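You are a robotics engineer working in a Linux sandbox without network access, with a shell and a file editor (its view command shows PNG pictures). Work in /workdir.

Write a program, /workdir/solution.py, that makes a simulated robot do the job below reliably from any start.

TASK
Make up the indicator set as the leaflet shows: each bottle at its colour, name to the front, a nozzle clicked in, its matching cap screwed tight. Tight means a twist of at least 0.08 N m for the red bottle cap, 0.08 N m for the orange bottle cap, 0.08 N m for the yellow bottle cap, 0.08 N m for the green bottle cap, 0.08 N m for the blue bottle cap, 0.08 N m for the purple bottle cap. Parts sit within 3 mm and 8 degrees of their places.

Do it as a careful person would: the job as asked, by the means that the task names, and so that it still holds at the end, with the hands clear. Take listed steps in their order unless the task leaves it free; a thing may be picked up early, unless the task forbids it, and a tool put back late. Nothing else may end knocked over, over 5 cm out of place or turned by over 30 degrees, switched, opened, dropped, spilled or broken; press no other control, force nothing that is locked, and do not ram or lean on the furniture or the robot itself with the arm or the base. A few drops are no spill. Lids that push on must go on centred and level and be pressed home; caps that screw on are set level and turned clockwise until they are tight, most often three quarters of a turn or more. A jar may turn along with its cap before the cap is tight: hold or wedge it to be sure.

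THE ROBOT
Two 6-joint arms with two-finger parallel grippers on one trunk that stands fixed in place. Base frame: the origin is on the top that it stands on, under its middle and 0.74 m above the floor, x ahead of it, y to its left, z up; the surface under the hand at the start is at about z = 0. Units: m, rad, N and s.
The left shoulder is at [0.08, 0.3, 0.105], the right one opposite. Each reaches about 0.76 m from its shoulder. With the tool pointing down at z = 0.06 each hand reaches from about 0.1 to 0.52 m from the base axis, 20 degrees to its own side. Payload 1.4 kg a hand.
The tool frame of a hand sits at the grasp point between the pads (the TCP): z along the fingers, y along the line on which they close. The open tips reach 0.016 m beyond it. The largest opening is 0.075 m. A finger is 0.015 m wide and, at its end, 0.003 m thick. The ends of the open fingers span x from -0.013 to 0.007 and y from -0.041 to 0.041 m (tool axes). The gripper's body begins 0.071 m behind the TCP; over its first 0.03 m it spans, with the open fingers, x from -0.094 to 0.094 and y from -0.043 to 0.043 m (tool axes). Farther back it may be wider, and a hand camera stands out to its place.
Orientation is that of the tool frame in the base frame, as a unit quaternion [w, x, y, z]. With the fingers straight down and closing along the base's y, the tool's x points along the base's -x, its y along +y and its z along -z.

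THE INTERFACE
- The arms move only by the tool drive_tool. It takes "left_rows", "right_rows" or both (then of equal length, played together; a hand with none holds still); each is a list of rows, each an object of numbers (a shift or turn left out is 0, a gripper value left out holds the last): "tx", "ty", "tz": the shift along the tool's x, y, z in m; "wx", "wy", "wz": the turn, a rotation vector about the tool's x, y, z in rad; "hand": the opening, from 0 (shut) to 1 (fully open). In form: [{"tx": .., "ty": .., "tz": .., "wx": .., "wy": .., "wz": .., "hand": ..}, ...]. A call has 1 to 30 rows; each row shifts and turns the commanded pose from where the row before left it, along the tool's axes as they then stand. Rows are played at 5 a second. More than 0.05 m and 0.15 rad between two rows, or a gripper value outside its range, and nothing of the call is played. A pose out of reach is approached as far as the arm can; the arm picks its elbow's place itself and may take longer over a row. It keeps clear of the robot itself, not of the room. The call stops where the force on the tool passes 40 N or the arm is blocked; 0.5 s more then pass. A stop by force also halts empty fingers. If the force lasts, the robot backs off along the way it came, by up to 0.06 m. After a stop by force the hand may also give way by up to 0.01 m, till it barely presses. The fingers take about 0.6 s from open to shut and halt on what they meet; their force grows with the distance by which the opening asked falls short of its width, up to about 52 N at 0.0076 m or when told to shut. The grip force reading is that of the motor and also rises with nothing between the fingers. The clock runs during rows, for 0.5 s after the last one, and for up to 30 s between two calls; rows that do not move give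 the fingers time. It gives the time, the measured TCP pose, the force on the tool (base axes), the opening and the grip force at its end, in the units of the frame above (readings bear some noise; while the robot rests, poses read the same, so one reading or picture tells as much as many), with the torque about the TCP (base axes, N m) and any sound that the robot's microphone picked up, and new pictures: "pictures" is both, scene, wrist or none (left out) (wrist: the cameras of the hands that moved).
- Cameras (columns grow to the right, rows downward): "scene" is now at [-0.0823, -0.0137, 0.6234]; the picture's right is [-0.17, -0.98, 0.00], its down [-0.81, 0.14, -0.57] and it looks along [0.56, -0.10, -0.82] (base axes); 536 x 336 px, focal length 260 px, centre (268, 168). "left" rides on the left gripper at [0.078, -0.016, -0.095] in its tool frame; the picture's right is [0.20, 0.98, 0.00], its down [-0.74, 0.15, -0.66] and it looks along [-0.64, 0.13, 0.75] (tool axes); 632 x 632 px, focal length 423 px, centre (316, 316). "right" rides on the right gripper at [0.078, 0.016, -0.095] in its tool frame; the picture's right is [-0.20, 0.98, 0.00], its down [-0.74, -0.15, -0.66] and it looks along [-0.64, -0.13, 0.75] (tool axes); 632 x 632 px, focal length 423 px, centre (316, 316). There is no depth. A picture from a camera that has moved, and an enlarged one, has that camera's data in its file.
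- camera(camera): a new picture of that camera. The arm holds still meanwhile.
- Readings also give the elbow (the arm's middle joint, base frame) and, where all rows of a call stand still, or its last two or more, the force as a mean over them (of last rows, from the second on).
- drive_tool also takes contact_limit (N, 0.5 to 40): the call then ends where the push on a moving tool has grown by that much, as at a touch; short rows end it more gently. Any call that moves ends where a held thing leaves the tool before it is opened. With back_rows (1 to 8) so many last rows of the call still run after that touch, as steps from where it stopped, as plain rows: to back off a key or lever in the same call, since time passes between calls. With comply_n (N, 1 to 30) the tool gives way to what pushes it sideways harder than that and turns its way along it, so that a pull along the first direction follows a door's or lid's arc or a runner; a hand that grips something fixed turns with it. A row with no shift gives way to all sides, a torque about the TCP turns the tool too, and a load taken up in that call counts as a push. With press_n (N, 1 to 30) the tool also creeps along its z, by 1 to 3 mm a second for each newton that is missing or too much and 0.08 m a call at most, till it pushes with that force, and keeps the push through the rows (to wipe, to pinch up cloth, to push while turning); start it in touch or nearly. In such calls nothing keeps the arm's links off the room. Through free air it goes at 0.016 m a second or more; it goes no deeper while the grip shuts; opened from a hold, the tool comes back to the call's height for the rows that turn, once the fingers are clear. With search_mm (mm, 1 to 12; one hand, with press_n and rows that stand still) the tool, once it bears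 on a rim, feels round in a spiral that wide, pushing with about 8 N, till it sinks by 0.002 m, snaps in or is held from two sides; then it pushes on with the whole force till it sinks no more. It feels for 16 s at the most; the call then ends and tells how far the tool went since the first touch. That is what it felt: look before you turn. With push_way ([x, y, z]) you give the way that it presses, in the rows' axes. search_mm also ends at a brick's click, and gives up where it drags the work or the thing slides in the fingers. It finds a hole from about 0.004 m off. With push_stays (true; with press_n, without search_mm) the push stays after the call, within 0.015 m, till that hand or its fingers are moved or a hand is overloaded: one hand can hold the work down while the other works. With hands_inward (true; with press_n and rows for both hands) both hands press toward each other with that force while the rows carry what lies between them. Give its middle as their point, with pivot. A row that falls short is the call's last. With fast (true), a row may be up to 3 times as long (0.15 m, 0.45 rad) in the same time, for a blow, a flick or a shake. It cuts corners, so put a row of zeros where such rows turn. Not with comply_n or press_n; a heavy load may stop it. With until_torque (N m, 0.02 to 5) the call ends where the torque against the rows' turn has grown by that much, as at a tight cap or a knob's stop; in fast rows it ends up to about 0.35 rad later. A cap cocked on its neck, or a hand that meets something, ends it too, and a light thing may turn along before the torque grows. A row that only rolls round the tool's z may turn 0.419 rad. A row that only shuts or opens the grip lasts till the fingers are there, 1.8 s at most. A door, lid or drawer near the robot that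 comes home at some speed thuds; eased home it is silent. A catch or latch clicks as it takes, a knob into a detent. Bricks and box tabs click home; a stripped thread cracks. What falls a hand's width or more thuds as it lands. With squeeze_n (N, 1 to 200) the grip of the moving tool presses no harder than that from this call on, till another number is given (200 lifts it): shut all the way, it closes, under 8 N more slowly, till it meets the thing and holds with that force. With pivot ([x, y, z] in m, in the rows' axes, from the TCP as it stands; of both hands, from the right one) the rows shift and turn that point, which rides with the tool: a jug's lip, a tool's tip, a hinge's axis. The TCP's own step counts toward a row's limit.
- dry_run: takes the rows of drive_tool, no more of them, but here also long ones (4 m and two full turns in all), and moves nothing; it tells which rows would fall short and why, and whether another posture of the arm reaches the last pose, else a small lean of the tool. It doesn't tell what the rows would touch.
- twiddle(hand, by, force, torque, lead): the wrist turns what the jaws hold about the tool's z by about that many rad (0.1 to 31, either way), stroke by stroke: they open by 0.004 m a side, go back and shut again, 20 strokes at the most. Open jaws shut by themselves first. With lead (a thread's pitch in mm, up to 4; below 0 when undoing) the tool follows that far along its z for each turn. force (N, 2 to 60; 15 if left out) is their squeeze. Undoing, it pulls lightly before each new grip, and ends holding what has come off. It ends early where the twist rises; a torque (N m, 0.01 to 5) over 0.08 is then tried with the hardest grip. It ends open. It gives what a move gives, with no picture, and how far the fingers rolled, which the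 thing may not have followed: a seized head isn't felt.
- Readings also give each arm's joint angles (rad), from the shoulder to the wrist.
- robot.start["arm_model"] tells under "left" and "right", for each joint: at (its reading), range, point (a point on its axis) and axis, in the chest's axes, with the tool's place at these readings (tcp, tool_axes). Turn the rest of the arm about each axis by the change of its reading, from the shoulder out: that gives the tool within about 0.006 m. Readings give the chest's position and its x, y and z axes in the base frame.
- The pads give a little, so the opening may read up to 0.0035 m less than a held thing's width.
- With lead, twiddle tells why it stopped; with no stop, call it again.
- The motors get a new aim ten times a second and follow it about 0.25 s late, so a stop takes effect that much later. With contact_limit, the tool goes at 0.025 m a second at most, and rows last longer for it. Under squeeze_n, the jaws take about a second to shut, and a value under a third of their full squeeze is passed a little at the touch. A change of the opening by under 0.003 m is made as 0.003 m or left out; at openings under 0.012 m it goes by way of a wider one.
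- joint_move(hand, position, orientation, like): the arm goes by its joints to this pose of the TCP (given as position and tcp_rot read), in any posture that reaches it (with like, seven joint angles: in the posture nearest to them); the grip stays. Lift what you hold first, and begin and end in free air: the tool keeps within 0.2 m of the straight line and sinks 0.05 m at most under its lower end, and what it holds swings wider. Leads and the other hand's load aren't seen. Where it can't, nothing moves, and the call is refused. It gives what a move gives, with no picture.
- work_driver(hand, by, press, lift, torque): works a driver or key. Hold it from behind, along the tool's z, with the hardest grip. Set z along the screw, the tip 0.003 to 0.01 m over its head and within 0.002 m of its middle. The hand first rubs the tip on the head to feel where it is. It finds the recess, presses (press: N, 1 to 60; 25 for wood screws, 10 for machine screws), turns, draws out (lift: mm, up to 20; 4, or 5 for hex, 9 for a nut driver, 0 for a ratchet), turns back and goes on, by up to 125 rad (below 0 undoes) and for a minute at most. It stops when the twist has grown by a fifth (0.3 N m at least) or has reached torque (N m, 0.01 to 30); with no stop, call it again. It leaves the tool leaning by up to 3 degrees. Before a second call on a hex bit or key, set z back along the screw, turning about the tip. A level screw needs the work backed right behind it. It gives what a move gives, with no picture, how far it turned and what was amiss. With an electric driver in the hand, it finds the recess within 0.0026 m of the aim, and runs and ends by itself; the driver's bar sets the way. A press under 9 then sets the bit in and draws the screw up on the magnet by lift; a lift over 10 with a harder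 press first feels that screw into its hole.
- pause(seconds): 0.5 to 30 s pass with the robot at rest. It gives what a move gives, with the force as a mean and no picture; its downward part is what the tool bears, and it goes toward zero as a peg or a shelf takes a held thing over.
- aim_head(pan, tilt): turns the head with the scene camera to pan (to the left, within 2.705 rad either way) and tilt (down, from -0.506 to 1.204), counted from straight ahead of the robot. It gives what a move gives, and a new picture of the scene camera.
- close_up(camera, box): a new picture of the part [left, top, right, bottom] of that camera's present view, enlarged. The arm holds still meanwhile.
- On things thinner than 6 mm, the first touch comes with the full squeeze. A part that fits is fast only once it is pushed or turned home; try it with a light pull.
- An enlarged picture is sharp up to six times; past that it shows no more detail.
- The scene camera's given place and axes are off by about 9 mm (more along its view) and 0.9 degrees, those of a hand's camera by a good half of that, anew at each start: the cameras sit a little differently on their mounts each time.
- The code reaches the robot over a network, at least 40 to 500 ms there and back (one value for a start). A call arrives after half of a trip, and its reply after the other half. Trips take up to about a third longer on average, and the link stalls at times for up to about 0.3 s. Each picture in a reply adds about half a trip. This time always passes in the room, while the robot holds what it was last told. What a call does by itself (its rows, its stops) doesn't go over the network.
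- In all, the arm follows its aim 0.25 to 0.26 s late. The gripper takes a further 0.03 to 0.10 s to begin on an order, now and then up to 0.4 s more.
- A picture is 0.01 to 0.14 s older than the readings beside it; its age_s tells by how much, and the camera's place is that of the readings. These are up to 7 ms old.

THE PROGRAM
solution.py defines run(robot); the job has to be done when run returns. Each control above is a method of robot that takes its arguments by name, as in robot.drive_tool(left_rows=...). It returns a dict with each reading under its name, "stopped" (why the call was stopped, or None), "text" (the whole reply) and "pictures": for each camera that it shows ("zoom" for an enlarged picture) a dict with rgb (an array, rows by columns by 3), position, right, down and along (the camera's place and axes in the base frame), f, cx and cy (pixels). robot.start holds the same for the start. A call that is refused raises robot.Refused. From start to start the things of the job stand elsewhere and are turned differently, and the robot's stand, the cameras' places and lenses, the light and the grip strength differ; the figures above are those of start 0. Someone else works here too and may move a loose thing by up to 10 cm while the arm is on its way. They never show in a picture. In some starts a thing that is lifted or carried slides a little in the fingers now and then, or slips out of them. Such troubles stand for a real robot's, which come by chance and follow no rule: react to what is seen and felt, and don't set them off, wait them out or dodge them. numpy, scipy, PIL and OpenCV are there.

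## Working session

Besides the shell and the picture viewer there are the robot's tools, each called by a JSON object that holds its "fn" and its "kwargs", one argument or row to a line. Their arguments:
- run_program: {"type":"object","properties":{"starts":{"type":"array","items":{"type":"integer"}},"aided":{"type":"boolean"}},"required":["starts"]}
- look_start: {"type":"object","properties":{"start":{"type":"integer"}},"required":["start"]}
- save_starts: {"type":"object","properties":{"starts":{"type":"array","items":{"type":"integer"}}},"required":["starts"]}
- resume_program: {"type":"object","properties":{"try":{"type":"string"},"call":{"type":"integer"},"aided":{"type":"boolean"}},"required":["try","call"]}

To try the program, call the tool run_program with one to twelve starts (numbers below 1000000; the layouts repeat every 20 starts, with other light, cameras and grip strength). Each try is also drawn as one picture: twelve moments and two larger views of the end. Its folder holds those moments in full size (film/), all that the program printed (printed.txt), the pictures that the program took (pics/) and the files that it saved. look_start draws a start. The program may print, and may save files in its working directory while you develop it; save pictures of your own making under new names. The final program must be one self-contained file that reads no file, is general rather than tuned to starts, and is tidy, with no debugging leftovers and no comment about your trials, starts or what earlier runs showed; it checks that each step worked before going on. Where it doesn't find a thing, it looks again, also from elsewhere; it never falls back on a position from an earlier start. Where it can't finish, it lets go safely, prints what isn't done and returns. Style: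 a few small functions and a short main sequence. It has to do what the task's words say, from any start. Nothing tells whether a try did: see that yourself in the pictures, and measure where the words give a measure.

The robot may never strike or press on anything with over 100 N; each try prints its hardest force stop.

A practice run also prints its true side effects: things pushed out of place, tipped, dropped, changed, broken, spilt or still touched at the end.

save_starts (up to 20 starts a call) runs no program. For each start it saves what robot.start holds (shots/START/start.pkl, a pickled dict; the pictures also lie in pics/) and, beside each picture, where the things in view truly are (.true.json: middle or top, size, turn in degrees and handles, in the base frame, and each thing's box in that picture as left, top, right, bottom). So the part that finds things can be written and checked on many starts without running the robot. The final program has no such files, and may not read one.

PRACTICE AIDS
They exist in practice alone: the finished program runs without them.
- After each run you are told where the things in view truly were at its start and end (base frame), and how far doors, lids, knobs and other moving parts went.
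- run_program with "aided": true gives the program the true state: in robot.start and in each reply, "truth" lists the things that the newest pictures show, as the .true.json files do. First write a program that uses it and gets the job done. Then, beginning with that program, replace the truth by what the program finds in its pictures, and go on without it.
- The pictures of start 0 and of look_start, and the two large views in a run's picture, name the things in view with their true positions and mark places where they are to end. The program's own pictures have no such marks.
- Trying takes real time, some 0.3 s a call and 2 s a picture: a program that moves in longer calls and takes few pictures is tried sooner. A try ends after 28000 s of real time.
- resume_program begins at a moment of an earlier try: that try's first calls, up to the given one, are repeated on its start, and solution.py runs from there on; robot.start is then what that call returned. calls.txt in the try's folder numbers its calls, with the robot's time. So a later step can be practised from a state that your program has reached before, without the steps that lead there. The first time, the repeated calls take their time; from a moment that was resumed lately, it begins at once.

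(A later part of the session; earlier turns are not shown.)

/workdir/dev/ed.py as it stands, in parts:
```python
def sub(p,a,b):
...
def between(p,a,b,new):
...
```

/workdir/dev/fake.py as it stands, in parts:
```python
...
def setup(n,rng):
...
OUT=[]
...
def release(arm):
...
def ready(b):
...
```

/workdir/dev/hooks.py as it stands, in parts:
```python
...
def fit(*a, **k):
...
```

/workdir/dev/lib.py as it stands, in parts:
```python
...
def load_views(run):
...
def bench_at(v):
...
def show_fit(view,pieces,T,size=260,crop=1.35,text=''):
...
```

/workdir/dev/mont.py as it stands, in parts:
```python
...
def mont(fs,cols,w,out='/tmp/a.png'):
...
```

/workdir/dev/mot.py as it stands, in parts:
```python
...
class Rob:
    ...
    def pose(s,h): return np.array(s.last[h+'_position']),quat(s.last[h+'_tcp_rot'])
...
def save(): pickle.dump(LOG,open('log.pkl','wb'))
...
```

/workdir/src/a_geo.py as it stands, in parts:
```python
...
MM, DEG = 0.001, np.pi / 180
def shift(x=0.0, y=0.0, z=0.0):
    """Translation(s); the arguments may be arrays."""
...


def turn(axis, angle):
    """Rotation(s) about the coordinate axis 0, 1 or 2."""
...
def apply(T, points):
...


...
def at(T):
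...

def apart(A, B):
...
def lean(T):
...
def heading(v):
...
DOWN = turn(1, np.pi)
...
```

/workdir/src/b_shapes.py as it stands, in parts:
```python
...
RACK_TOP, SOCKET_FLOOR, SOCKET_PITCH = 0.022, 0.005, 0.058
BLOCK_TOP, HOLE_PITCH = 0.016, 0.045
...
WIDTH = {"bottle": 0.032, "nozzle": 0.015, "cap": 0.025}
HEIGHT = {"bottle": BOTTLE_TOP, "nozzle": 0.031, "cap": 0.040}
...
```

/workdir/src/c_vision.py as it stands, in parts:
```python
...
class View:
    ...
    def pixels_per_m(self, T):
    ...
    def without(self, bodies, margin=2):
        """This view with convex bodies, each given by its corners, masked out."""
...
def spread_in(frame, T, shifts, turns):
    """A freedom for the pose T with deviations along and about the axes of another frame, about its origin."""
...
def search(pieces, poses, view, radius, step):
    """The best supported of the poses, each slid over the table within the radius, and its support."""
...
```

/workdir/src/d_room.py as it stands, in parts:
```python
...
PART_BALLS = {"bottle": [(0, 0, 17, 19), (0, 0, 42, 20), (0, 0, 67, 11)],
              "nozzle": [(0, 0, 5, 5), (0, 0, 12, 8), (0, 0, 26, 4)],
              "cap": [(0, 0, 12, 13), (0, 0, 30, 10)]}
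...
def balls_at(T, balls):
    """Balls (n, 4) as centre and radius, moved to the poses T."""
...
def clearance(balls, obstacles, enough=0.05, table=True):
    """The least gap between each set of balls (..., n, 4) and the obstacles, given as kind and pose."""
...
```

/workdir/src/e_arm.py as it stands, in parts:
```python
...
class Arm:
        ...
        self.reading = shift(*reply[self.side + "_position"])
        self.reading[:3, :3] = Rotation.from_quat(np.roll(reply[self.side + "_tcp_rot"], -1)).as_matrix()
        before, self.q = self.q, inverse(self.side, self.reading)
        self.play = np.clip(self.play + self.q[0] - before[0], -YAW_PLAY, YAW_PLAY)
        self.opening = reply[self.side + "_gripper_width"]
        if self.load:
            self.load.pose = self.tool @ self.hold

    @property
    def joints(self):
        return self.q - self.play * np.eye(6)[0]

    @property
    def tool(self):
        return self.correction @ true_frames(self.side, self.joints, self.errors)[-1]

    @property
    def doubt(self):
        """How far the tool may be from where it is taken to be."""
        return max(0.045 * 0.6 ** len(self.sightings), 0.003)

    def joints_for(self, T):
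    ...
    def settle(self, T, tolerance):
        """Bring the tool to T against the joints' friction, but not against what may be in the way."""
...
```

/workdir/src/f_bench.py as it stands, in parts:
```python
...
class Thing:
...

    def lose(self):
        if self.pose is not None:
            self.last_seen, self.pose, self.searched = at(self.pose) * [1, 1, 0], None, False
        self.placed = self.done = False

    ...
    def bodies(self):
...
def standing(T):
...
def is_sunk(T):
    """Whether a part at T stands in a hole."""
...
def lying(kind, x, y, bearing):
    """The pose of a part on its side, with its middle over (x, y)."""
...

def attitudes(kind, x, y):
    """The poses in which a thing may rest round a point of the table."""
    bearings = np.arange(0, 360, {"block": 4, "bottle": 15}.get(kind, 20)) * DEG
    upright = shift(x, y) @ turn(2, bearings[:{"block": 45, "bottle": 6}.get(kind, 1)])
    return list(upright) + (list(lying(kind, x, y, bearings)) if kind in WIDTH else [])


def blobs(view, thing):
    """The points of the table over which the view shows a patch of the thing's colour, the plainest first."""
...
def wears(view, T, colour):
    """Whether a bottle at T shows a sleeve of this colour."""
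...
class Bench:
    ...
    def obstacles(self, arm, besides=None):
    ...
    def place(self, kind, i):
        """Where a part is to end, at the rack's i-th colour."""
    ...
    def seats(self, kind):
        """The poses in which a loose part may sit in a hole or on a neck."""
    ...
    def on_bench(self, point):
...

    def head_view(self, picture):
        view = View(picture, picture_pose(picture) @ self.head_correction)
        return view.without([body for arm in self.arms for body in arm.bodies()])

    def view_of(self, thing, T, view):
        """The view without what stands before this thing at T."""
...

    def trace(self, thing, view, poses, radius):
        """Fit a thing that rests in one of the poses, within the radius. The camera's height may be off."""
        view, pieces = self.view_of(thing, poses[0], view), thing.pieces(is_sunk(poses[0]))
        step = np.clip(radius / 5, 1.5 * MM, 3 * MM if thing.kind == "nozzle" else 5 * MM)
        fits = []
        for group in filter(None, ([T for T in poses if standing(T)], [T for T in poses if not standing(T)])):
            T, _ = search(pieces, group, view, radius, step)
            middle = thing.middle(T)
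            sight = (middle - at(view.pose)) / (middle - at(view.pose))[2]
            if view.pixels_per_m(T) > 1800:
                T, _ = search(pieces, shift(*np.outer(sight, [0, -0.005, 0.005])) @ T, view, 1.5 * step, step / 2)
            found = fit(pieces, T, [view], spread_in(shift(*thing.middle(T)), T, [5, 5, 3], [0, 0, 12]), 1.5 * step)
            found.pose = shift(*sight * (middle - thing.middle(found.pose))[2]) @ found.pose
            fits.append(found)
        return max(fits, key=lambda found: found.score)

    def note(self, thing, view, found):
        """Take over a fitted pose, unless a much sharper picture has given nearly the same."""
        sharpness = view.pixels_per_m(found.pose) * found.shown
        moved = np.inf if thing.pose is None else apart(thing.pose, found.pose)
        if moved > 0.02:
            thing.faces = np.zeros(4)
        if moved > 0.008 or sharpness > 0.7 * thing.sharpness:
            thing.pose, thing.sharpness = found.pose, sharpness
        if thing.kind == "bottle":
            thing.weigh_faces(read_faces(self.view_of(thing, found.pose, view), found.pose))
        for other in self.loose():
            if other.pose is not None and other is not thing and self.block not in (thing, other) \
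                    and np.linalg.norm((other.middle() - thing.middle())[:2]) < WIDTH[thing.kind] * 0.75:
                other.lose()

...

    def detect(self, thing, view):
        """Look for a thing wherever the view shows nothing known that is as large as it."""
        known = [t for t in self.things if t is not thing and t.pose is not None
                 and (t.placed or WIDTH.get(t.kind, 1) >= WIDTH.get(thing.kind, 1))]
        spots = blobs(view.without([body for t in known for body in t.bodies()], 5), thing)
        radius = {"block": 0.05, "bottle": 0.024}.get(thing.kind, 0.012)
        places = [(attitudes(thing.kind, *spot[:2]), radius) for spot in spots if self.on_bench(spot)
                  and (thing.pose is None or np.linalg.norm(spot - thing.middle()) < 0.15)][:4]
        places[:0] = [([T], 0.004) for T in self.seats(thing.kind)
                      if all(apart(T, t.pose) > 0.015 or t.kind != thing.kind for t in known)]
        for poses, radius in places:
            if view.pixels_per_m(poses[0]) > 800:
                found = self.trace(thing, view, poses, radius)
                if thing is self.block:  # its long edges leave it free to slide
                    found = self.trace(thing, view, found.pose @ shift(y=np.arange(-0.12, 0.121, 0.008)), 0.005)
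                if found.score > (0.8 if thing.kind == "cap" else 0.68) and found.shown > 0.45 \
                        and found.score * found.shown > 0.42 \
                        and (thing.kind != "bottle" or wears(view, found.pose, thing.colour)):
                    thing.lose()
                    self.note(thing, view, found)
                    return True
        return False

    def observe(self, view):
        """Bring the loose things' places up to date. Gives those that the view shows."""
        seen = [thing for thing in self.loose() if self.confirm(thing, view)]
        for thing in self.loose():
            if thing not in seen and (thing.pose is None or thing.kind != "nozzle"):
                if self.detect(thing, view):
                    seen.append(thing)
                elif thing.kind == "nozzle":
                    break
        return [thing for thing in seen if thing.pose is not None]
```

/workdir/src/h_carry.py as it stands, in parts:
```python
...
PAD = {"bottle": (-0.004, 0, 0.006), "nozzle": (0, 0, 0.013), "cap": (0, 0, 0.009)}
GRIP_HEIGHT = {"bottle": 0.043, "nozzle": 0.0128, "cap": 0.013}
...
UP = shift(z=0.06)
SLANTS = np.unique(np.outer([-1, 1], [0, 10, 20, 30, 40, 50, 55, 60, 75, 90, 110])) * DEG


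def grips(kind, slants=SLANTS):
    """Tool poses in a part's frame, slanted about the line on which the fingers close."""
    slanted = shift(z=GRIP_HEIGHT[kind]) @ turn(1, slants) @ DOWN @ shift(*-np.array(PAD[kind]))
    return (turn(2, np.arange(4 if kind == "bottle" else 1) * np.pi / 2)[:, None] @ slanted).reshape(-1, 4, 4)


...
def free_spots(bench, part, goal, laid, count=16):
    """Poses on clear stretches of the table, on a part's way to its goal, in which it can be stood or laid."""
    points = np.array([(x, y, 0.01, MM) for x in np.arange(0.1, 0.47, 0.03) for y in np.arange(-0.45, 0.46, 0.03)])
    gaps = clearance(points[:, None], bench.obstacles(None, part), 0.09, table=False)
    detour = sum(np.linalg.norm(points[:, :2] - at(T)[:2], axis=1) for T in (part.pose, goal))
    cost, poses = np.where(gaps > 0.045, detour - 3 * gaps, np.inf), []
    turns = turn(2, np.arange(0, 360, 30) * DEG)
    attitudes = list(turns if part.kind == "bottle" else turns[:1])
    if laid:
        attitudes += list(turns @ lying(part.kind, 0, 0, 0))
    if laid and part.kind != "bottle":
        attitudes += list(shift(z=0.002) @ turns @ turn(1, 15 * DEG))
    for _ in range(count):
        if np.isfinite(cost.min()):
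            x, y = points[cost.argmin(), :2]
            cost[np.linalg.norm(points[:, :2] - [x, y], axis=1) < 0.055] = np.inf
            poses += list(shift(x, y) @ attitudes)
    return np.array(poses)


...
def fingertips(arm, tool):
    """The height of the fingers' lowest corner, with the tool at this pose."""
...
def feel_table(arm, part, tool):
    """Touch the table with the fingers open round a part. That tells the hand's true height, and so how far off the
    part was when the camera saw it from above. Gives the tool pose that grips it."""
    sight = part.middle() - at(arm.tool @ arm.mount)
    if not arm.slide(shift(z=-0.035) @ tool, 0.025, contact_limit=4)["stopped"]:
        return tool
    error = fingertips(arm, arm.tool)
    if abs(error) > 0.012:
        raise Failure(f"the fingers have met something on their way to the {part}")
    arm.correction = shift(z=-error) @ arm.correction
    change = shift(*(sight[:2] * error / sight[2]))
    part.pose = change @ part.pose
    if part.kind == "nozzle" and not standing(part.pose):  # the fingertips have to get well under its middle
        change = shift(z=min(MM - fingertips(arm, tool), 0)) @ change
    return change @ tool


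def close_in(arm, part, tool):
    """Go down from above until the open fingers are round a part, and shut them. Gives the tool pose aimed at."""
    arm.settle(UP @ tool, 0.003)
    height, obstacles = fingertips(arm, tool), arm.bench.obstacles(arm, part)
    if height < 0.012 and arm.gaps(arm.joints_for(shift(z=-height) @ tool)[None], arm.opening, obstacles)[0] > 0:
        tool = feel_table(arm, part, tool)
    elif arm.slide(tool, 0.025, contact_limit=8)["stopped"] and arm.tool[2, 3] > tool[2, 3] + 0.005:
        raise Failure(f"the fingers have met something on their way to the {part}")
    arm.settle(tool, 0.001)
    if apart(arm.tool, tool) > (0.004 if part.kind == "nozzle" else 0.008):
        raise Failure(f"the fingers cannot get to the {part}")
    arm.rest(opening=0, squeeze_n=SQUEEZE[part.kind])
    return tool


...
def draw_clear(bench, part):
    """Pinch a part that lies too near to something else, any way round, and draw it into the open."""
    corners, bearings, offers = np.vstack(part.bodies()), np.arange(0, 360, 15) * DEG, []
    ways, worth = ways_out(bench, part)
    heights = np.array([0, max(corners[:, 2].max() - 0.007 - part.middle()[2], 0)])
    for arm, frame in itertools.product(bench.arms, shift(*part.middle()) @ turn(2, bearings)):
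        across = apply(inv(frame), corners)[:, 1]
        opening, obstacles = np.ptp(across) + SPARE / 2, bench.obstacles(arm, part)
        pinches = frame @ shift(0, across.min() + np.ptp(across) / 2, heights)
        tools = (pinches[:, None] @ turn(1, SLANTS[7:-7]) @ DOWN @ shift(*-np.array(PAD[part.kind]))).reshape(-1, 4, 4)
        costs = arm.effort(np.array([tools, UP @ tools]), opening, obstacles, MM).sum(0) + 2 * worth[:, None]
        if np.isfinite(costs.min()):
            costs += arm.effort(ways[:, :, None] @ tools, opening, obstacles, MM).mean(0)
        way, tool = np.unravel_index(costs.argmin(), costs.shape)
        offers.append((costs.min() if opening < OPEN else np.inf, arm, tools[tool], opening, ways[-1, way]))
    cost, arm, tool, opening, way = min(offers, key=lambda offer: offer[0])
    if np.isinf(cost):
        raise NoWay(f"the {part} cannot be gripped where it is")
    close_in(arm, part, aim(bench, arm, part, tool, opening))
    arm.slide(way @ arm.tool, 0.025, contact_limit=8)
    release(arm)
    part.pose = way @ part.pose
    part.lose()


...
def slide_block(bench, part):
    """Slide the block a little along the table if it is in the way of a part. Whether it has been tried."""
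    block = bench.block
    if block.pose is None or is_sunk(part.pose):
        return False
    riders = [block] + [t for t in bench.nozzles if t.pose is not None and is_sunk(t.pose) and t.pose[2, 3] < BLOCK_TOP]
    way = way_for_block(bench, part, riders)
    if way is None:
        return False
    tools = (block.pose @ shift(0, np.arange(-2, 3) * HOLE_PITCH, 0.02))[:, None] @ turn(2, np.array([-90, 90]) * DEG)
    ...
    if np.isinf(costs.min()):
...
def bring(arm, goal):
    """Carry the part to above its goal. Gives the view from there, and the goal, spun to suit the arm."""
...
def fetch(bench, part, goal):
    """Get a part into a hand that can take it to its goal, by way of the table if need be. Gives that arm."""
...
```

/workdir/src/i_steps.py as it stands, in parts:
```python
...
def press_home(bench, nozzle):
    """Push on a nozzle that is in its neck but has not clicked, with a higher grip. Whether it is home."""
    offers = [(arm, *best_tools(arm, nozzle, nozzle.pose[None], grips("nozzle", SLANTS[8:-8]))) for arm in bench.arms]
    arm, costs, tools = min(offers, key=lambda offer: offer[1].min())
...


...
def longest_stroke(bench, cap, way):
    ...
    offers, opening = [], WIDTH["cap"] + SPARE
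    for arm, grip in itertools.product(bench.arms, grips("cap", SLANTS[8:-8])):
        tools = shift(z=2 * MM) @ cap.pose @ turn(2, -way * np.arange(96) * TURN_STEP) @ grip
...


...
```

```bash
cd /workdir && rm -rf /tmp/src_old7 && cp -r src /tmp/src_old7 && cat dev/ed.py && cat > /tmp/e1.py <<'E'
exec(open('/workdir/dev/ed.py').read())
sub('f_bench.py','''def attitudes(kind, x, y):
    """The poses in which a thing may rest round a point of the table."""
    bearings = np.arange(0, 360, {"block": 4, "bottle": 15}.get(kind, 20)) * DEG
    upright = shift(x, y) @ turn(2, bearings[:{"block": 45, "bottle": 6}.get(kind, 1)])
    return list(upright) + (list(lying(kind, x, y, bearings)) if kind in WIDTH else [])
''','''def attitudes(thing):
    """The poses in which a thing may rest round the origin, in groups: upright, on its side, upside down."""
    bearings = np.arange(0, 360, {"block": 4, "bottle": 15}.get(thing.kind, 20)) * DEG
    groups = [turn(2, bearings[:{"block": 45, "bottle": 6}.get(thing.kind, 1)])]
    if thing.kind in WIDTH:
        groups.append(lying(thing.kind, 0, 0, bearings))
    if thing.kind == "cap" and thing.may_have_fallen:
        groups.append(shift(z=[HEIGHT["cap"]]) @ DOWN)
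    return groups
''')
sub('f_bench.py','''    def lose(self):
''','''    @property
    def may_have_fallen(self):
        return self.kind in WIDTH and self.last_seen is not None

    def lose(self):
''')
sub('f_bench.py','''    def head_view(self, picture):
''','''    def level(self, point, reach=0.0):
        """The height of the highest top within reach of a point: that of the rack, the block or the table."""
        ball = np.array([[*point[:2], 0, 0]])
        return max([top for slab, top in ((self.rack, RACK_TOP), (self.block, BLOCK_TOP)) if slab.pose is not None
                    and clearance(ball, [(slab.kind, slab.pose)], table=False) <= reach], default=0)

    def head_view(self, picture):
''')
between('f_bench.py','    def trace(self','    def note(self','''    def trace(self, thing, view, poses, radius):
        """Fit a thing that rests in one of the poses, within the radius. The camera's height may be off."""
        view, pieces = self.view_of(thing, poses[0], view), thing.pieces(is_sunk(poses[0]))
        step = np.clip(radius / 5, 1.5 * MM, 3 * MM if thing.kind == "nozzle" else 5 * MM)
        T, _ = search(pieces, poses, view, radius, step)
        middle = thing.middle(T)
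        sight = (middle - at(view.pose)) / (middle - at(view.pose))[2]
        if view.pixels_per_m(T) > 1800:
            T, _ = search(pieces, shift(*np.outer(sight, [0, -0.005, 0.005])) @ T, view, 1.5 * step, step / 2)
        tilt = 3 * (T[2, 3] > RACK_TOP and abs(T[2, 2]) < 0.7)  # lying on the rack, it may dip into a socket
        found = fit(pieces, T, [view], spread_in(shift(*thing.middle(T)), T, [5, 5, 3], [tilt, tilt, 12]), 1.5 * step)
        found.pose = shift(*sight * (middle - thing.middle(found.pose))[2]) @ found.pose
        return found

''')
between('f_bench.py','    def detect(self','    def observe(self','''    def spots(self, thing, view, known):
        """The points of the table over which the view shows the thing's colour, clear of the known things.
        For a part that may have fallen, the tops of the rack and the block are looked over as well."""
        covers = [[body for t in known for body in t.bodies()]]
        if thing.may_have_fallen:
            covers.append([body for t in known if t not in (self.rack, self.block) for body in t.bodies()]
                          + [apply(self.rack.pose, tag.corners) for tag in self.rack.pieces()[:6]])
        spots = []
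        for cover in covers:
            spots += [spot for spot in blobs(view.without(cover, 5), thing) if self.on_bench(spot)
                      and (thing.pose is None or np.linalg.norm(spot - thing.middle()) < 0.15)
                      and all(np.linalg.norm(spot - other) > 0.005 for other in spots)][:4]
        return spots

    def fits_at(self, thing, view, spot):
        """Fits of a thing that is seen over a spot of the table, in each attitude and on each top it may rest on."""
        radius, sight = {"block": 0.05, "bottle": 0.024}.get(thing.kind, 0.012), spot - at(view.pose)
        for top in (0, BLOCK_TOP, RACK_TOP)[:3 if thing.may_have_fallen else 1]:
            point = spot + sight * top / sight[2]
            for poses in attitudes(thing) * (top == 0 or self.level(point, radius) == top):
                found = self.trace(thing, view, shift(*point[:2], top) @ poses, radius)
                if thing is self.block:  # its long edges leave it free to slide
                    yield self.trace(thing, view, found.pose @ shift(y=np.arange(-0.12, 0.121, 0.008)), 0.005)
                elif self.level(thing.middle(found.pose)) == top:
                    yield found

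    def detect(self, thing, view):
        """Look for a thing wherever the view shows nothing known that is as large as it."""
        def is_sound(found):
            return found.score > (0.8 if thing.kind == "cap" else 0.68) and found.shown > 0.45 \\
                and found.score * found.shown > 0.42 and (thing.kind != "bottle" or wears(view, found.pose, thing.colour))

        def merit(found):
            return found.score + 0.3 * found.shown - 0.06 * (lean(found.pose) > 135 * DEG) - 2 * found.pose[2, 3]

        known = [t for t in self.things if t is not thing and t.pose is not None
                 and (t.placed or WIDTH.get(t.kind, 1) >= WIDTH.get(thing.kind, 1))]
        seated = ([self.trace(thing, view, [T], 0.004)] for T in self.seats(thing.kind) if view.pixels_per_m(T) > 800
                  and all(apart(T, t.pose) > 0.015 or t.kind != thing.kind for t in known))
        for fits in itertools.chain(seated, (self.fits_at(thing, view, s) for s in self.spots(thing, view, known))):
            found = max(filter(is_sound, fits), key=merit, default=None)
            if found:
                thing.lose()
                self.note(thing, view, found)
                return True
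        return False

''')
E
python3 /tmp/e1.py; cat > dev/t_det.py <<'E'
"""t_det.py RUN 'colour kind' n... : lose the thing, detect it in each view"""
import sys; sys.path.insert(0,'/workdir/dev')
from lib import *
V=load_views(sys.argv[1]+'/'); ims=[]
ns=[n for a in sys.argv[3:] for n in ([int(a)] if '-' not in a else [k for k in V if int(a.split('-')[0])<=k<=int(a.split('-')[1])])]
for n in ns:
    v=V[n]; b=bench_at(v)
    t=[t for t in b.parts if str(t)==sys.argv[2] and not t.placed]; t=next((x for x in t if x.pose is None),t[0])
    t.lose(); t.last_seen=np.zeros(3); t0=time.time()
    ok=b.detect(t,v)
    print(n,v.rec['cam'],ok, ok and ((t.middle()*1e3).round(),'lean %.0f'%(lean(t.pose)/DEG),'h %.0f'%(heading(t.pose[:3,2])/DEG)),'%.1fs'%(time.time()-t0))
    if ok: ims.append(show_fit(v,t.pieces(),t.pose,200,1.8,str(n)))
if ims: mont(ims[:30],6,200)
E
python3 dev/t_det.py 027_start9 'orange bottle' 86-135
```

```text
def sub(p,a,b):
    p='/workdir/src/'+p; s=open(p).read(); assert s.count(a)==1,(p,a,s.count(a)); open(p,'w').write(s.replace(a,b))
def between(p,a,b,new):
    "replace from the start of a up to the start of b"
    p='/workdir/src/'+p; s=open(p).read(); assert s.count(a)==1,(p,a,s.count(a)); i=s.index(a); j=s.index(b,i+1) if b else len(s); open(p,'w').write(s[:i]+new+s[j:])
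86 right True (array([279., -17.,  38.]), 'lean 91', 'h -85') 0.6s
88 right True (array([278., -16.,  38.]), 'lean 92', 'h -86') 0.8s
90 zoom True (array([279., -15.,  38.]), 'lean 91', 'h -86') 1.0s
91 zoom True (array([279., -15.,  38.]), 'lean 90', 'h -87') 0.6s
92 zoom True (array([279., -15.,  38.]), 'lean 91', 'h -86') 0.5s
93 zoom False False 0.4s
94 zoom False False 0.6s
95 zoom False False 0.4s
97 left False False 1.3s
100 right True (array([278., -16.,  38.]), 'lean 92', 'h -85') 0.6s
103 left False False 1.7s
106 right True (array([278., -17.,  38.]), 'lean 92', 'h -85') 0.5s
109 left False False 0.6s
112 right False False 0.6s
115 left False False 0.9s
117 left False False 1.0s
120 right False False 0.9s
123 left False False 0.6s
125 left False False 0.7s
128 right False False 1.0s
131 left False False 0.4s
133 left False False 0.3s
```

```bash
cd /workdir && python3 dev/t_det.py 027_start12 'orange cap' 677-700 810-880; cp /tmp/a.png /tmp/b.png; python3 dev/t_det.py 027_start9 'red cap' 1036-1075 1515-1546 | grep -v False
```

```text
677 right True (array([ 369., -131.,   36.]), 'lean 0', 'h 0') 0.3s
679 right True (array([ 369., -131.,   36.]), 'lean 0', 'h 0') 0.4s
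681 zoom True (array([ 371., -132.,   36.]), 'lean 0', 'h 0') 0.3s
683 right True (array([ 369., -131.,   36.]), 'lean 0', 'h 0') 0.5s
692 right False False 0.7s
814 right True (array([ 325., -107.,   36.]), 'lean 0', 'h 0') 0.4s
817 right True (array([ 326., -105.,   36.]), 'lean 0', 'h 0') 0.3s
819 right True (array([ 326., -105.,   36.]), 'lean 0', 'h 0') 0.3s
821 zoom True (array([ 327., -107.,   36.]), 'lean 0', 'h 0') 0.2s
823 right True (array([ 326., -106.,   36.]), 'lean 0', 'h 0') 0.3s
827 right False False 0.1s
836 right False False 0.1s
838 right False False 0.1s
840 right False False 0.1s
849 right False False 0.1s
856 right False False 0.2s
866 right False False 0.5s
874 right True (array([ 326., -106.,   36.]), 'lean 0', 'h 0') 0.3s
1039 right True (array([ 221., -384.,   20.]), 'lean 180', 'h 3') 0.4s
1041 right True (array([ 221., -384.,   20.]), 'lean 180', 'h 3') 0.3s
1050 right True (array([ 223., -386.,   20.]), 'lean 180', 'h 1') 0.4s
1053 left True (array([ 222., -389.,   20.]), 'lean 180', 'h 0') 0.3s
1056 right True (array([ 221., -384.,   20.]), 'lean 180', 'h -0') 0.3s
1515 right True (array([ 226., -386.,   20.]), 'lean 180', 'h 1') 0.3s
1532 right True (array([ 224., -386.,   20.]), 'lean 180', 'h 1') 0.3s
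1539 right True (array([ 227., -385.,   20.]), 'lean 180', 'h -0') 0.3s
1546 right True (array([ 229., -383.,   20.]), 'lean 180', 'h 0') 0.3s
```

```bash
cd /workdir && cat > dev/t_reg.py <<'E'
"""t_reg.py RUN stride: lose each loose part in each view (as fallen), detect it again"""
import sys; sys.path.insert(0,'/workdir/dev')
from lib import *
import collections
V=load_views(sys.argv[1]+'/'); ims=[]; C=collections.Counter(); cpu=collections.Counter()
for n in list(V)[14::int(sys.argv[2])]:
    v=V[n]; b=bench_at(v)
    if any(t.pose is None for t in b.things): continue
    loose=[t for t in b.parts if not t.placed and (v.rec['load'] is None or t is not b.things[v.rec['load']])]
    loose=[t for t in loose if t.kind!='nozzle']+sorted([t for t in loose if t.kind=='nozzle'],key=lambda t:standing(t.pose))[:1]
    for t0 in loose:
        b=bench_at(v); t=b.things[[i for i,x in enumerate(b.things) if x.pose is t0.pose or (x.kind==t0.kind and np.array_equal(x.pose,t0.pose))][0]]
        if v.rec['load'] is not None: b.things[v.rec['load']].placed=True
        T=t.pose; t.lose(); c=time.time()
        ok=b.detect(t,v); cpu[t.kind]+=time.time()-c
        if not ok: C[t.kind,'none']+=1; continue
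        d=np.linalg.norm(t.middle()-t.middle(T)); a=np.arccos(np.clip(T[:3,2]@t.pose[:3,2],-1,1))/DEG
        if d<0.012 and a<40: C[t.kind,'ok']+=1; continue
        C[t.kind,'wrong']+=1; print(n,v.rec['cam'],t,'was',(t.middle(T)*1e3).round(),round(lean(T)/DEG),'now',(t.middle()*1e3).round(),round(lean(t.pose)/DEG),'axis',round(a),'ppm',round(v.pixels_per_m(t.pose)))
        ims.append(show_fit(v,t.pieces(),t.pose,200,2.2,f'{n} {t}'))
print(sorted(C.items()),dict(cpu))
if ims: mont(ims[:30],6,200); os.rename('/tmp/a.png',f'/tmp/reg_{sys.argv[1]}.png')
E
(python3 dev/t_reg.py 026_start42 3 > /tmp/r1.txt 2>&1 &  python3 dev/t_reg.py 026_start59 3 > /tmp/r2.txt 2>&1; wait); cat /tmp/r1.txt /tmp/r2.txt
```

```text
111 left nozzle was [ 321. -171.    8.] 90 now [345. -48.  32.] 0 axis 90 ppm 2078
[(('bottle', 'none'), 11), (('bottle', 'ok'), 6), (('cap', 'none'), 107), (('cap', 'ok'), 12), (('nozzle', 'none'), 11), (('nozzle', 'ok'), 2), (('nozzle', 'wrong'), 1)] {'bottle': 7.514582395553589, 'cap': 33.04516291618347, 'nozzle': 22.20758628845215}
161 right nozzle was [347. 108.   8.] 90 now [ 298. -119.   32.] 0 axis 90 ppm 1930
203 right nozzle was [347. 108.   8.] 90 now [ 289. -161.   32.] 0 axis 90 ppm 1889
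408 left nozzle was [221. 360.  16.] 0 now [206. 335.   8.] 90 axis 90 ppm 2576
[(('bottle', 'none'), 13), (('bottle', 'ok'), 7), (('cap', 'none'), 129), (('cap', 'ok'), 12), (('nozzle', 'none'), 9), (('nozzle', 'ok'), 4), (('nozzle', 'wrong'), 3)] {'bottle': 8.744841814041138, 'cap': 36.37028884887695, 'nozzle': 20.193975925445557}
```

```bash
cd /workdir && python3 - <<'E'
from PIL import Image
a=Image.open('/tmp/reg_026_start42.png'); b=Image.open('/tmp/reg_026_start59.png')
m=Image.new('RGB',(max(a.width,b.width),a.height+b.height)); m.paste(a,(0,0)); m.paste(b,(0,a.height)); m.save('/tmp/a.png')
E
```

```text
(no output)
```

View /tmp/a.png

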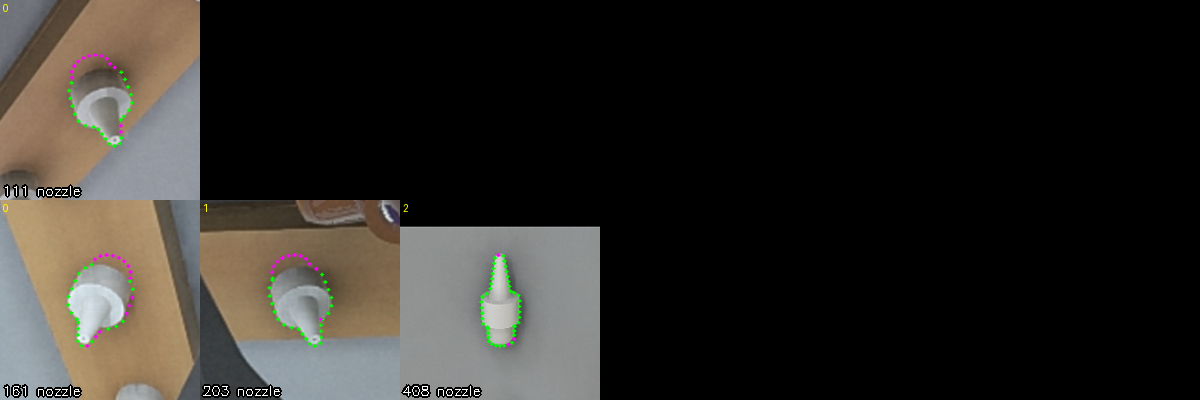

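```bash
cd /workdir && cat > /tmp/e2.py <<'E'
exec(open('/workdir/dev/ed.py').read())
between('f_bench.py','    def detect(self','    def observe(self','''    def detect(self, thing, view):
        """Look for a thing wherever the view shows nothing known that is as large as it."""
        def is_free(T):
            return all(t.kind != thing.kind or np.linalg.norm(t.middle() - thing.middle(T)) > 0.013 for t in known)

        def is_sound(found):
            return found.score > (0.8 if thing.kind == "cap" else 0.68) and found.shown > 0.45 \\
                and found.score * found.shown > 0.42 and is_free(found.pose) \\
                and (thing.kind != "bottle" or wears(view, found.pose, thing.colour))

        def merit(found):
            return found.score + 0.3 * found.shown - 0.02 * (lean(found.pose) > 135 * DEG) - 2 * found.pose[2, 3]

        known = [t for t in self.things if t is not thing and t.pose is not None
                 and (t.placed or WIDTH.get(t.kind, 1) >= WIDTH.get(thing.kind, 1))]
        seated = ([self.trace(thing, view, [T], 0.004)] for T in self.seats(thing.kind)
                  if is_free(T) and view.pixels_per_m(T) > 800)
        for fits in itertools.chain(seated, (self.fits_at(thing, view, s) for s in self.spots(thing, view, known))):
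            found = max(filter(is_sound, fits), key=merit, default=None)
            if found:
                thing.lose()
                self.note(thing, view, found)
                return True
        return False

''')
sub('f_bench.py',''' - 0.02 * (lean(found.pose) > 135 * DEG) - 2 * found.pose[2, 3]''',''' - 2 * found.pose[2, 3]''')
sub('f_bench.py','''        def merit(found):
''','''        def merit(found):  # what lies low is the likelier
''')
sub('h_carry.py','''SLANTS = np.unique(np.outer([-1, 1], [0, 10, 20, 30, 40, 50, 55, 60, 75, 90, 110])) * DEG


def grips(kind, slants=SLANTS):
    """Tool poses in a part's frame, slanted about the line on which the fingers close."""
    slanted = shift(z=GRIP_HEIGHT[kind]) @ turn(1, slants) @ DOWN @ shift(*-np.array(PAD[kind]))
    return (turn(2, np.arange(4 if kind == "bottle" else 1) * np.pi / 2)[:, None] @ slanted).reshape(-1, 4, 4)
''','''SLANTS = np.unique(np.outer([-1, 1], [0, 10, 20, 30, 40, 50, 55, 60, 75, 90, 110, 135]))


def pinches(kind, most):
    """Tool poses with the pads at the origin, slanted by up to so many degrees about the line on which they close."""
    return turn(1, SLANTS[abs(SLANTS) <= most] * DEG) @ DOWN @ shift(*-np.array(PAD[kind]))


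def grips(kind, most=135):
    """Tool poses in a part's frame."""
    sides = shift(z=GRIP_HEIGHT[kind]) @ turn(2, np.arange(4 if kind == "bottle" else 1) * np.pi / 2)
    return (sides[:, None] @ pinches(kind, most if kind == "cap" else min(most, 110))).reshape(-1, 4, 4)
''')
sub('h_carry.py','''    if laid:
        attitudes += list(turns @ lying(part.kind, 0, 0, 0))
''','''    if laid:  # with the same face up
        roll = np.round(heading(part.pose[2] * [-1, 1, 0, 0]) / (np.pi / 2)) * np.pi / 2
        attitudes += list(turns @ lying(part.kind, 0, 0, 0) @ turn(2, roll))
''')
sub('h_carry.py','''    part.pose = change @ part.pose
    if part.kind == "nozzle" and not standing(part.pose):  # the fingertips have to get well under its middle
        change = shift(z=min(MM - fingertips(arm, tool), 0)) @ change
    return change @ tool
''','''    part.pose = change @ part.pose
    return change @ tool
''')
sub('h_carry.py','''    arm.settle(UP @ tool, 0.003)
    height, obstacles''','''    arm.settle(UP @ tool, 0.003)
    if part.kind == "nozzle" and not standing(part.pose):  # the fingertips have to get well under its middle
        tool = shift(z=min(arm.bench.level(part.middle()) + MM - fingertips(arm, tool), 0)) @ tool
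    height, obstacles''')
sub('h_carry.py','''        pinches = frame @ shift(0, across.min() + np.ptp(across) / 2, heights)
        tools = (pinches[:, None] @ turn(1, SLANTS[7:-7]) @ DOWN @ shift(*-np.array(PAD[part.kind]))).reshape(-1, 4, 4)
''','''        pads = frame @ shift(0, across.min() + np.ptp(across) / 2, heights)
        tools = (pads[:, None] @ pinches(part.kind, 50)).reshape(-1, 4, 4)
''')
sub('h_carry.py','''    if block.pose is None or is_sunk(part.pose):
        return False
    riders = [block] + [t for t in bench.nozzles if t.pose is not None and is_sunk(t.pose) and t.pose[2, 3] < BLOCK_TOP]
''','''    if block.pose is None or bench.level(part.middle()) > 0:
        return False
    riders = [thing for thing in bench.loose() if thing.pose is not None and bench.level(thing.middle()) == BLOCK_TOP]
''')
sub('i_steps.py','grips("nozzle", SLANTS[8:-8])','grips("nozzle", 20)')
sub('i_steps.py','grips("cap", SLANTS[8:-8])','grips("cap", 20)')
E
python3 /tmp/e2.py; grep -n "SLANTS" src/*.py dev/fake.py dev/hooks.py; cat dev/fake.py | head -120
```

```text
src/h_carry.py:11:SLANTS = np.unique(np.outer([-1, 1], [0, 10, 20, 30, 40, 50, 55, 60, 75, 90, 110, 135]))
src/h_carry.py:16:    return turn(1, SLANTS[abs(SLANTS) <= most] * DEG) @ DOWN @ shift(*-np.array(PAD[kind]))
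"""Kinematic stand-in with oracle perception, to exercise planning on the saved layouts."""
import sys,os,glob,pickle,json,time
os.environ['LOGTO']='/tmp/fake.txt'; os.chdir('/tmp')
for _f in sorted(glob.glob('/workdir/src/*.py'))+['/workdir/dev/hooks.py']: exec(compile(open(_f).read(),_f,'exec'))
LAY=pickle.load(open('/workdir/dev/layouts.pkl','rb'))
class Fake:
    class Refused(Exception): pass
    def __init__(s,n):
        s.start=pickle.load(open(f'/workdir/shots/{n}/start.pkl','rb')); s.T={}; s.w={h:0.075 for h in SIDE}; s.t=0; s.width=0.032; s.calls=0; s.pics=0; s.turned=0
        for h in SIDE:
            T=shift(*s.start[h+'_position']); T[:3,:3]=Rotation.from_quat(np.roll(s.start[h+'_tcp_rot'],-1)).as_matrix(); s.T[h]=T
    def reply(s):
        r=dict(stopped=None,text='',clock=s.t,pictures={})
        for h in SIDE: r.update({h+'_position':at(s.T[h]).tolist(),h+'_tcp_rot':np.roll(Rotation.from_matrix(s.T[h][:3,:3]).as_quat(),1).tolist(),h+'_gripper_width':s.w[h],h+'_ft_force':[0,0,0],h+'_grip_force':0})
        return r
    def drive_tool(s,**k):
        s.calls+=1; s.t+=0.8; stop=None
        for h in SIDE:
            rows=k.get(h+'_rows',[]); assert len(rows)<=30
            for r in rows:
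                d=np.array([r.get(a,0) for a in ('tx','ty','tz','wx','wy','wz')]); assert np.linalg.norm(d[:3])<=0.05 and np.linalg.norm(d[3:])<=0.15,d
                if 'until_torque' in k:
                    s.turned+=np.linalg.norm(d[3:])
                    if s.turned>12.6: stop='torque'; break
                if k.get('contact_limit')==4:
                    arm=s.bench.arms[h=='right']; low=fingertips(arm,true_frames(h,inverse(h,s.T[h]@twist(d)),arm.errors)[-1])
                    if low<0: s.T[h]=shift(z=-low)@s.T[h]@twist(d); stop='touch'; break
                s.T[h]=s.T[h]@twist(d); s.t+=0.2; assert joint_room(inverse(h,s.T[h]))>-0.001,('limit',inverse(h,s.T[h]))
                if 'hand' in r: s.w[h]=r['hand']*0.075 if r['hand']>0 else s.width
        return {**s.reply(),'stopped':stop,**({'heard':'snap'} if k.get('press_n',0)>20 else {})}
def setup(n,rng):
    fk=Fake(n); b=fk.bench=Bench(fk); th=LAY[n]
    blk=[t for t in th if t['name']=='nozzle block']; sv=pickle.load(open(f'/workdir/dev/lay_{n}.pkl','rb')); off=shift(*sv['off'])
    b.rack.pose,b.leaflet.pose=(off@t['pose'] for t in sv['things'][:2])
    b.block.pose=shift(*blk[0]['centre'][:2])@turn(2,(blk[0]['yaw']+90)*DEG) if blk else off@sv['things'][2]['pose']
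    nz=[]; th=[{**t,'centre':[0.1639,-0.237,0.02]} if n==10 and t['name']=='yellow bottle cap' else t for t in th]
    for t in th:
        x,y,_=t['centre']; c=t['name'].split()[0]
        if 'dropper bottle' in t['name']: p=b.bottles[COLOURS.index(c)]; p.pose=shift(x,y)@turn(2,(t['yaw']+90)*DEG); p.faces[0]=1
        elif 'cap' in t['name']: b.caps[COLOURS.index(c)].pose=lying('cap',x,y,t['yaw']*DEG) if t['tilt']>45 else shift(x,y)
        elif 'dropper nozzle' in t['name'] and t['tilt']>45: nz.append(lying('nozzle',x,y,t['yaw']*DEG))
    H=b.seats("nozzle")
    for T in nz: H.pop(0 if T[1,3]>b.block.pose[1,3] else -1)
    for p,T in zip(b.nozzles,sorted(nz+H,key=lambda T:-T[1,3])): p.pose=T
    for p in b.bottles+b.caps:
        while p.pose is None:
            x,y=rng.uniform(0.14,0.45),b.rack.pose[1,3]+rng.uniform(0.3,0.46)*(1 if p.kind=='bottle' else -1)
            if clearance(np.array([[[x,y,0.02,0.001]]]),b.obstacles(None),table=False)[0]>0.035: p.pose=shift(x,y); p.faces[0]=1
    return fk,b
def _look(arm):
    arm.rest(); arm.bench.robot.pics+=1
    if len(arm.sightings)<8: arm.sightings.append(0)
Arm.look=_look; Bench.observe=lambda s,v:s.loose(); measure_hold=lambda arm,v:None; rise_of=lambda *a:0; check_bottles=lambda b:None
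Thing.lose=lambda s:None
OUT=[]
_ft=feel_table
def feel_table(*a): OUT[-1]+='t'; return _ft(*a)
_pick,_rel,_draw,_ls=pick,release,draw_clear,longest_stroke
def pick(b,arm,part,tool): OUT.append(f"{str(part)[0]}{arm.side[0].upper()}{180-lean(tool)/DEG:.0f}"); b.robot.width=WIDTH[part.kind]; _pick(b,arm,part,tool)
def release(arm):
    if arm.load: OUT[-1]+=f">{180-lean(arm.tool)/DEG:.0f}"+('' if is_sunk(arm.load.pose) else '+' if standing(arm.load.pose) else '-')
    arm.bench.robot.turned=0; _rel(arm)
_sb=slide_block
def slide_block(b,p):
    b.robot.width=0.039; r=_sb(b,p)
    if r: OUT.append('BLOCK%s'%(b.block_shift[:2]*1e3).round())
    return r
def draw_clear(b,p): OUT.append('draw'); _draw(b,p)
def longest_stroke(b,c,w):
    b.robot.turned=0; arm,t=_ls(b,c,w); OUT[-1]+=f"/{arm.side[0].upper()}{len(t)}s{180-lean(t[0])/DEG:.0f}"; return arm,t
def ready(b):
    for arm in b.arms:
        arm.swing(np.minimum(arm.q+[0,-0.1,0,0.1,0,0],JOINT_HIGH-0.05)); arm.swing(PARKED)
    for arm in b.arms[::-1]: calibrate(b,arm)
if __name__=='__main__':
  for n in map(int,sys.argv[1:]):
    fk,b=setup(n%20,np.random.default_rng(n)); t0=time.time(); OUT.clear()
    for a in b.arms: a.errors=USUAL_ERRORS+ERROR_SPREAD*np.random.default_rng([n,a.side=='left']).normal(0,0.7,18)*(n>=20)
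    L('=== start',n); ready(b); t1=fk.t
    for step,parts,bases in ((rack_bottle,b.bottles,[b.rack]*6),(fit_nozzle,b.nozzles,b.bottles),(screw_cap,b.caps,b.nozzles)):
        OUT.append('|'); work_through(b,step,parts,bases)
    print(n,' '.join(OUT),'t',round(fk.t),'calls',fk.calls,'cpu',round(time.time()-t0),'UNDONE' if not all(p.done for p in b.parts) else '',flush=True)
```

```bash
cd /workdir && cat > dev/fake2.py <<'E'
"""planning for fallen parts"""
__name__='x'; exec(open('/workdir/dev/fake.py').read())
for n in map(int,sys.argv[1:]):
    rng=np.random.default_rng(n); fk,b=setup(n%20,rng); t0=time.time()
    ready(b)
    def free(p,make,lo=0.002):
        while True:
            T=make(rng.uniform(0.08,0.48),rng.uniform(-0.42,0.42))
            g=clearance(balls_at(T,np.array(PART_BALLS[p.kind])*MM)[None],b.obstacles(None,p),table=False)[0]
            if g>lo and b.level(p.middle(T),0.01)==0: return T
    def go(p,T,goal,tag):
        old=p.pose; p.pose=T; OUT.clear(); OUT.append('')
        try: arm=fetch(b,p,goal); bring(arm,goal); res='ok'
        except Failure as e: res='FAIL '+str(e)
        print(n,tag,(p.middle(T)*1e3).round(),round(heading(T[:3,2])/DEG),' '.join(OUT),res,flush=True)
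        for a in b.arms:
            if a.load: release(a)
        p.pose=old
    i=rng.integers(6)
    p=b.bottles[i]; go(p,free(p,lambda x,y:lying('bottle',x,y,rng.uniform(0,7))@turn(2,rng.integers(4)*np.pi/2)),b.place('bottle',i),'bottle')
    go(p,b.rack.pose@shift(z=RACK_TOP)@lying('bottle',-0.01,rng.uniform(-.15,.15),rng.uniform(0,7))@turn(2,rng.integers(4)*np.pi/2),b.place('bottle',i),'b-rack')
    for k,q in enumerate(b.bottles): q.pose,q.placed=b.place('bottle',k),True
    p=b.nozzles[i]; go(p,free(p,lambda x,y:lying('nozzle',x,y,rng.uniform(0,7))),b.place('nozzle',i),'nozzle')
    if is_sunk(p.pose): go(p,shift(z=BLOCK_TOP)@lying('nozzle',*at(p.pose)[:2],rng.uniform(0,7)),b.place('nozzle',i),'n-block')
    for k,q in enumerate(b.nozzles): q.pose,q.placed=b.place('nozzle',k),True
    p=b.caps[i]; go(p,free(p,lambda x,y:shift(x,y,0.04)@DOWN),b.place('cap',i),'upside')
    go(p,free(p,lambda x,y:lying('cap',x,y,rng.uniform(0,7))),b.place('cap',i),'cap')
E
(python3 dev/fake2.py 0 1 2 3 4 5 6 7 > /tmp/r1.txt 2>&1 &  python3 dev/fake2.py 8 9 10 11 12 13 14 15 > /tmp/r2.txt 2>&1; wait); cat /tmp/r1.txt /tmp/r2.txt | sort -k2,2 -s
```

```text
                    ~~^^^^^^^^^^^^^^^^^^^^^^^^^^^^^^^^^^^^^^^^^^^^^^^^^^^^^^^^^^^^^^^^^^^^^^^^^^^^^^^^^^^^^^^^^^^^^^^^^^^^^^^^^^^^^^^^^^^^^^^^
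               ~~~~~~~^^^
             ~^^^^^^^^^
    ~~~~~~~~~^^^^^^^^^^^^^^^^^^^^^
           ~~~~~~~~~~^^^^^^^^^^^^^^^^^^^^^^^^^^^^^^^^^^^^^^^^^^^^^^^^^^^^^^^^^^^^^^^^^^^^^^^^^^^^
                    ~~^^^^^^^^^^^^^^^^^^^^^^^^^^^^^^^^^^^^^^^^^^^^^^^^^^^^^^^^^^^^^^^^^^^^^^^^^^^^^^^^^^^^^^^^
               ~~~~~~~^^^
             ~^^^^^^^^^
    ~~~~~~~~~^^^^^^^^^^^^^^^^^^^^^
           ~~~~~~~~~~^^^^^^^^^^^^^^^^^^^^^^^^^^^^^^^^^^^^^^^^^^^^^^^^^^^^^^^^^^^^^^^^^^^^^^^^^^^^
  File "/workdir/dev/fake2.py", line 20, in <module>
  File "/workdir/dev/fake2.py", line 17, in go
  File "/workdir/dev/fake2.py", line 23, in <module>
  File "/workdir/dev/fake2.py", line 17, in go
  File "/workdir/dev/hooks.py", line 37, in w
  File "/workdir/dev/hooks.py", line 19, in _logged_call
  File "/workdir/dev/hooks.py", line 37, in w
  File "/workdir/dev/hooks.py", line 19, in _logged_call
  File "/workdir/src/e_arm.py", line 150, in slide
  File "/workdir/src/e_arm.py", line 120, in drive
  File "/workdir/src/e_arm.py", line 150, in slide
  File "/workdir/src/e_arm.py", line 120, in drive
  File "/workdir/src/f_bench.py", line 131, in call
  File "/workdir/src/f_bench.py", line 131, in call
  File "/workdir/src/h_carry.py", line 153, in release
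  File "/workdir/src/h_carry.py", line 153, in release
  File "<string>", line 62, in release
  File "<string>", line 28, in drive_tool
  File "<string>", line 62, in release
  File "<string>", line 28, in drive_tool
AssertionError: ('limit', array([ 0.1889, -0.3524,  1.9159,  1.5766, -0.0009, -1.381 ]))
AssertionError: ('limit', array([ 0.5871,  0.1802,  1.3739,  1.5815, -0.0051,  0.0538]))
Traceback (most recent call last):
Traceback (most recent call last):
8 b-rack [ 271. -180.   38.] -167  bR40>50+ bR0 ok
0 bottle [ 188. -386.   16.] 7  pR0t>0- pL40t>50+ pR0 ok
8 bottle [428. -91.  16.] 176  bR35t>55+ bR0 ok
    p=b.bottles[i]; go(p,free(p,lambda x,y:lying('bottle',x,y,rng.uniform(0,7))@turn(2,rng.integers(4)*np.pi/2)),b.place('bottle',i),'bottle')
    p=b.nozzles[i]; go(p,free(p,lambda x,y:lying('nozzle',x,y,rng.uniform(0,7))),b.place('nozzle',i),'nozzle')
8 nozzle [ 177. -204.    8.] 74  nR15t>15- nR30t>45+ nR0t ok
    try: r = f(*a, **k)
    try: r = f(*a, **k)
    return self.drive([self.reading @ twist(d * (k + 1) / rows) for k in range(rows)], **options)
    return self.drive([self.reading @ twist(d * (k + 1) / rows) for k in range(rows)], **options)
```

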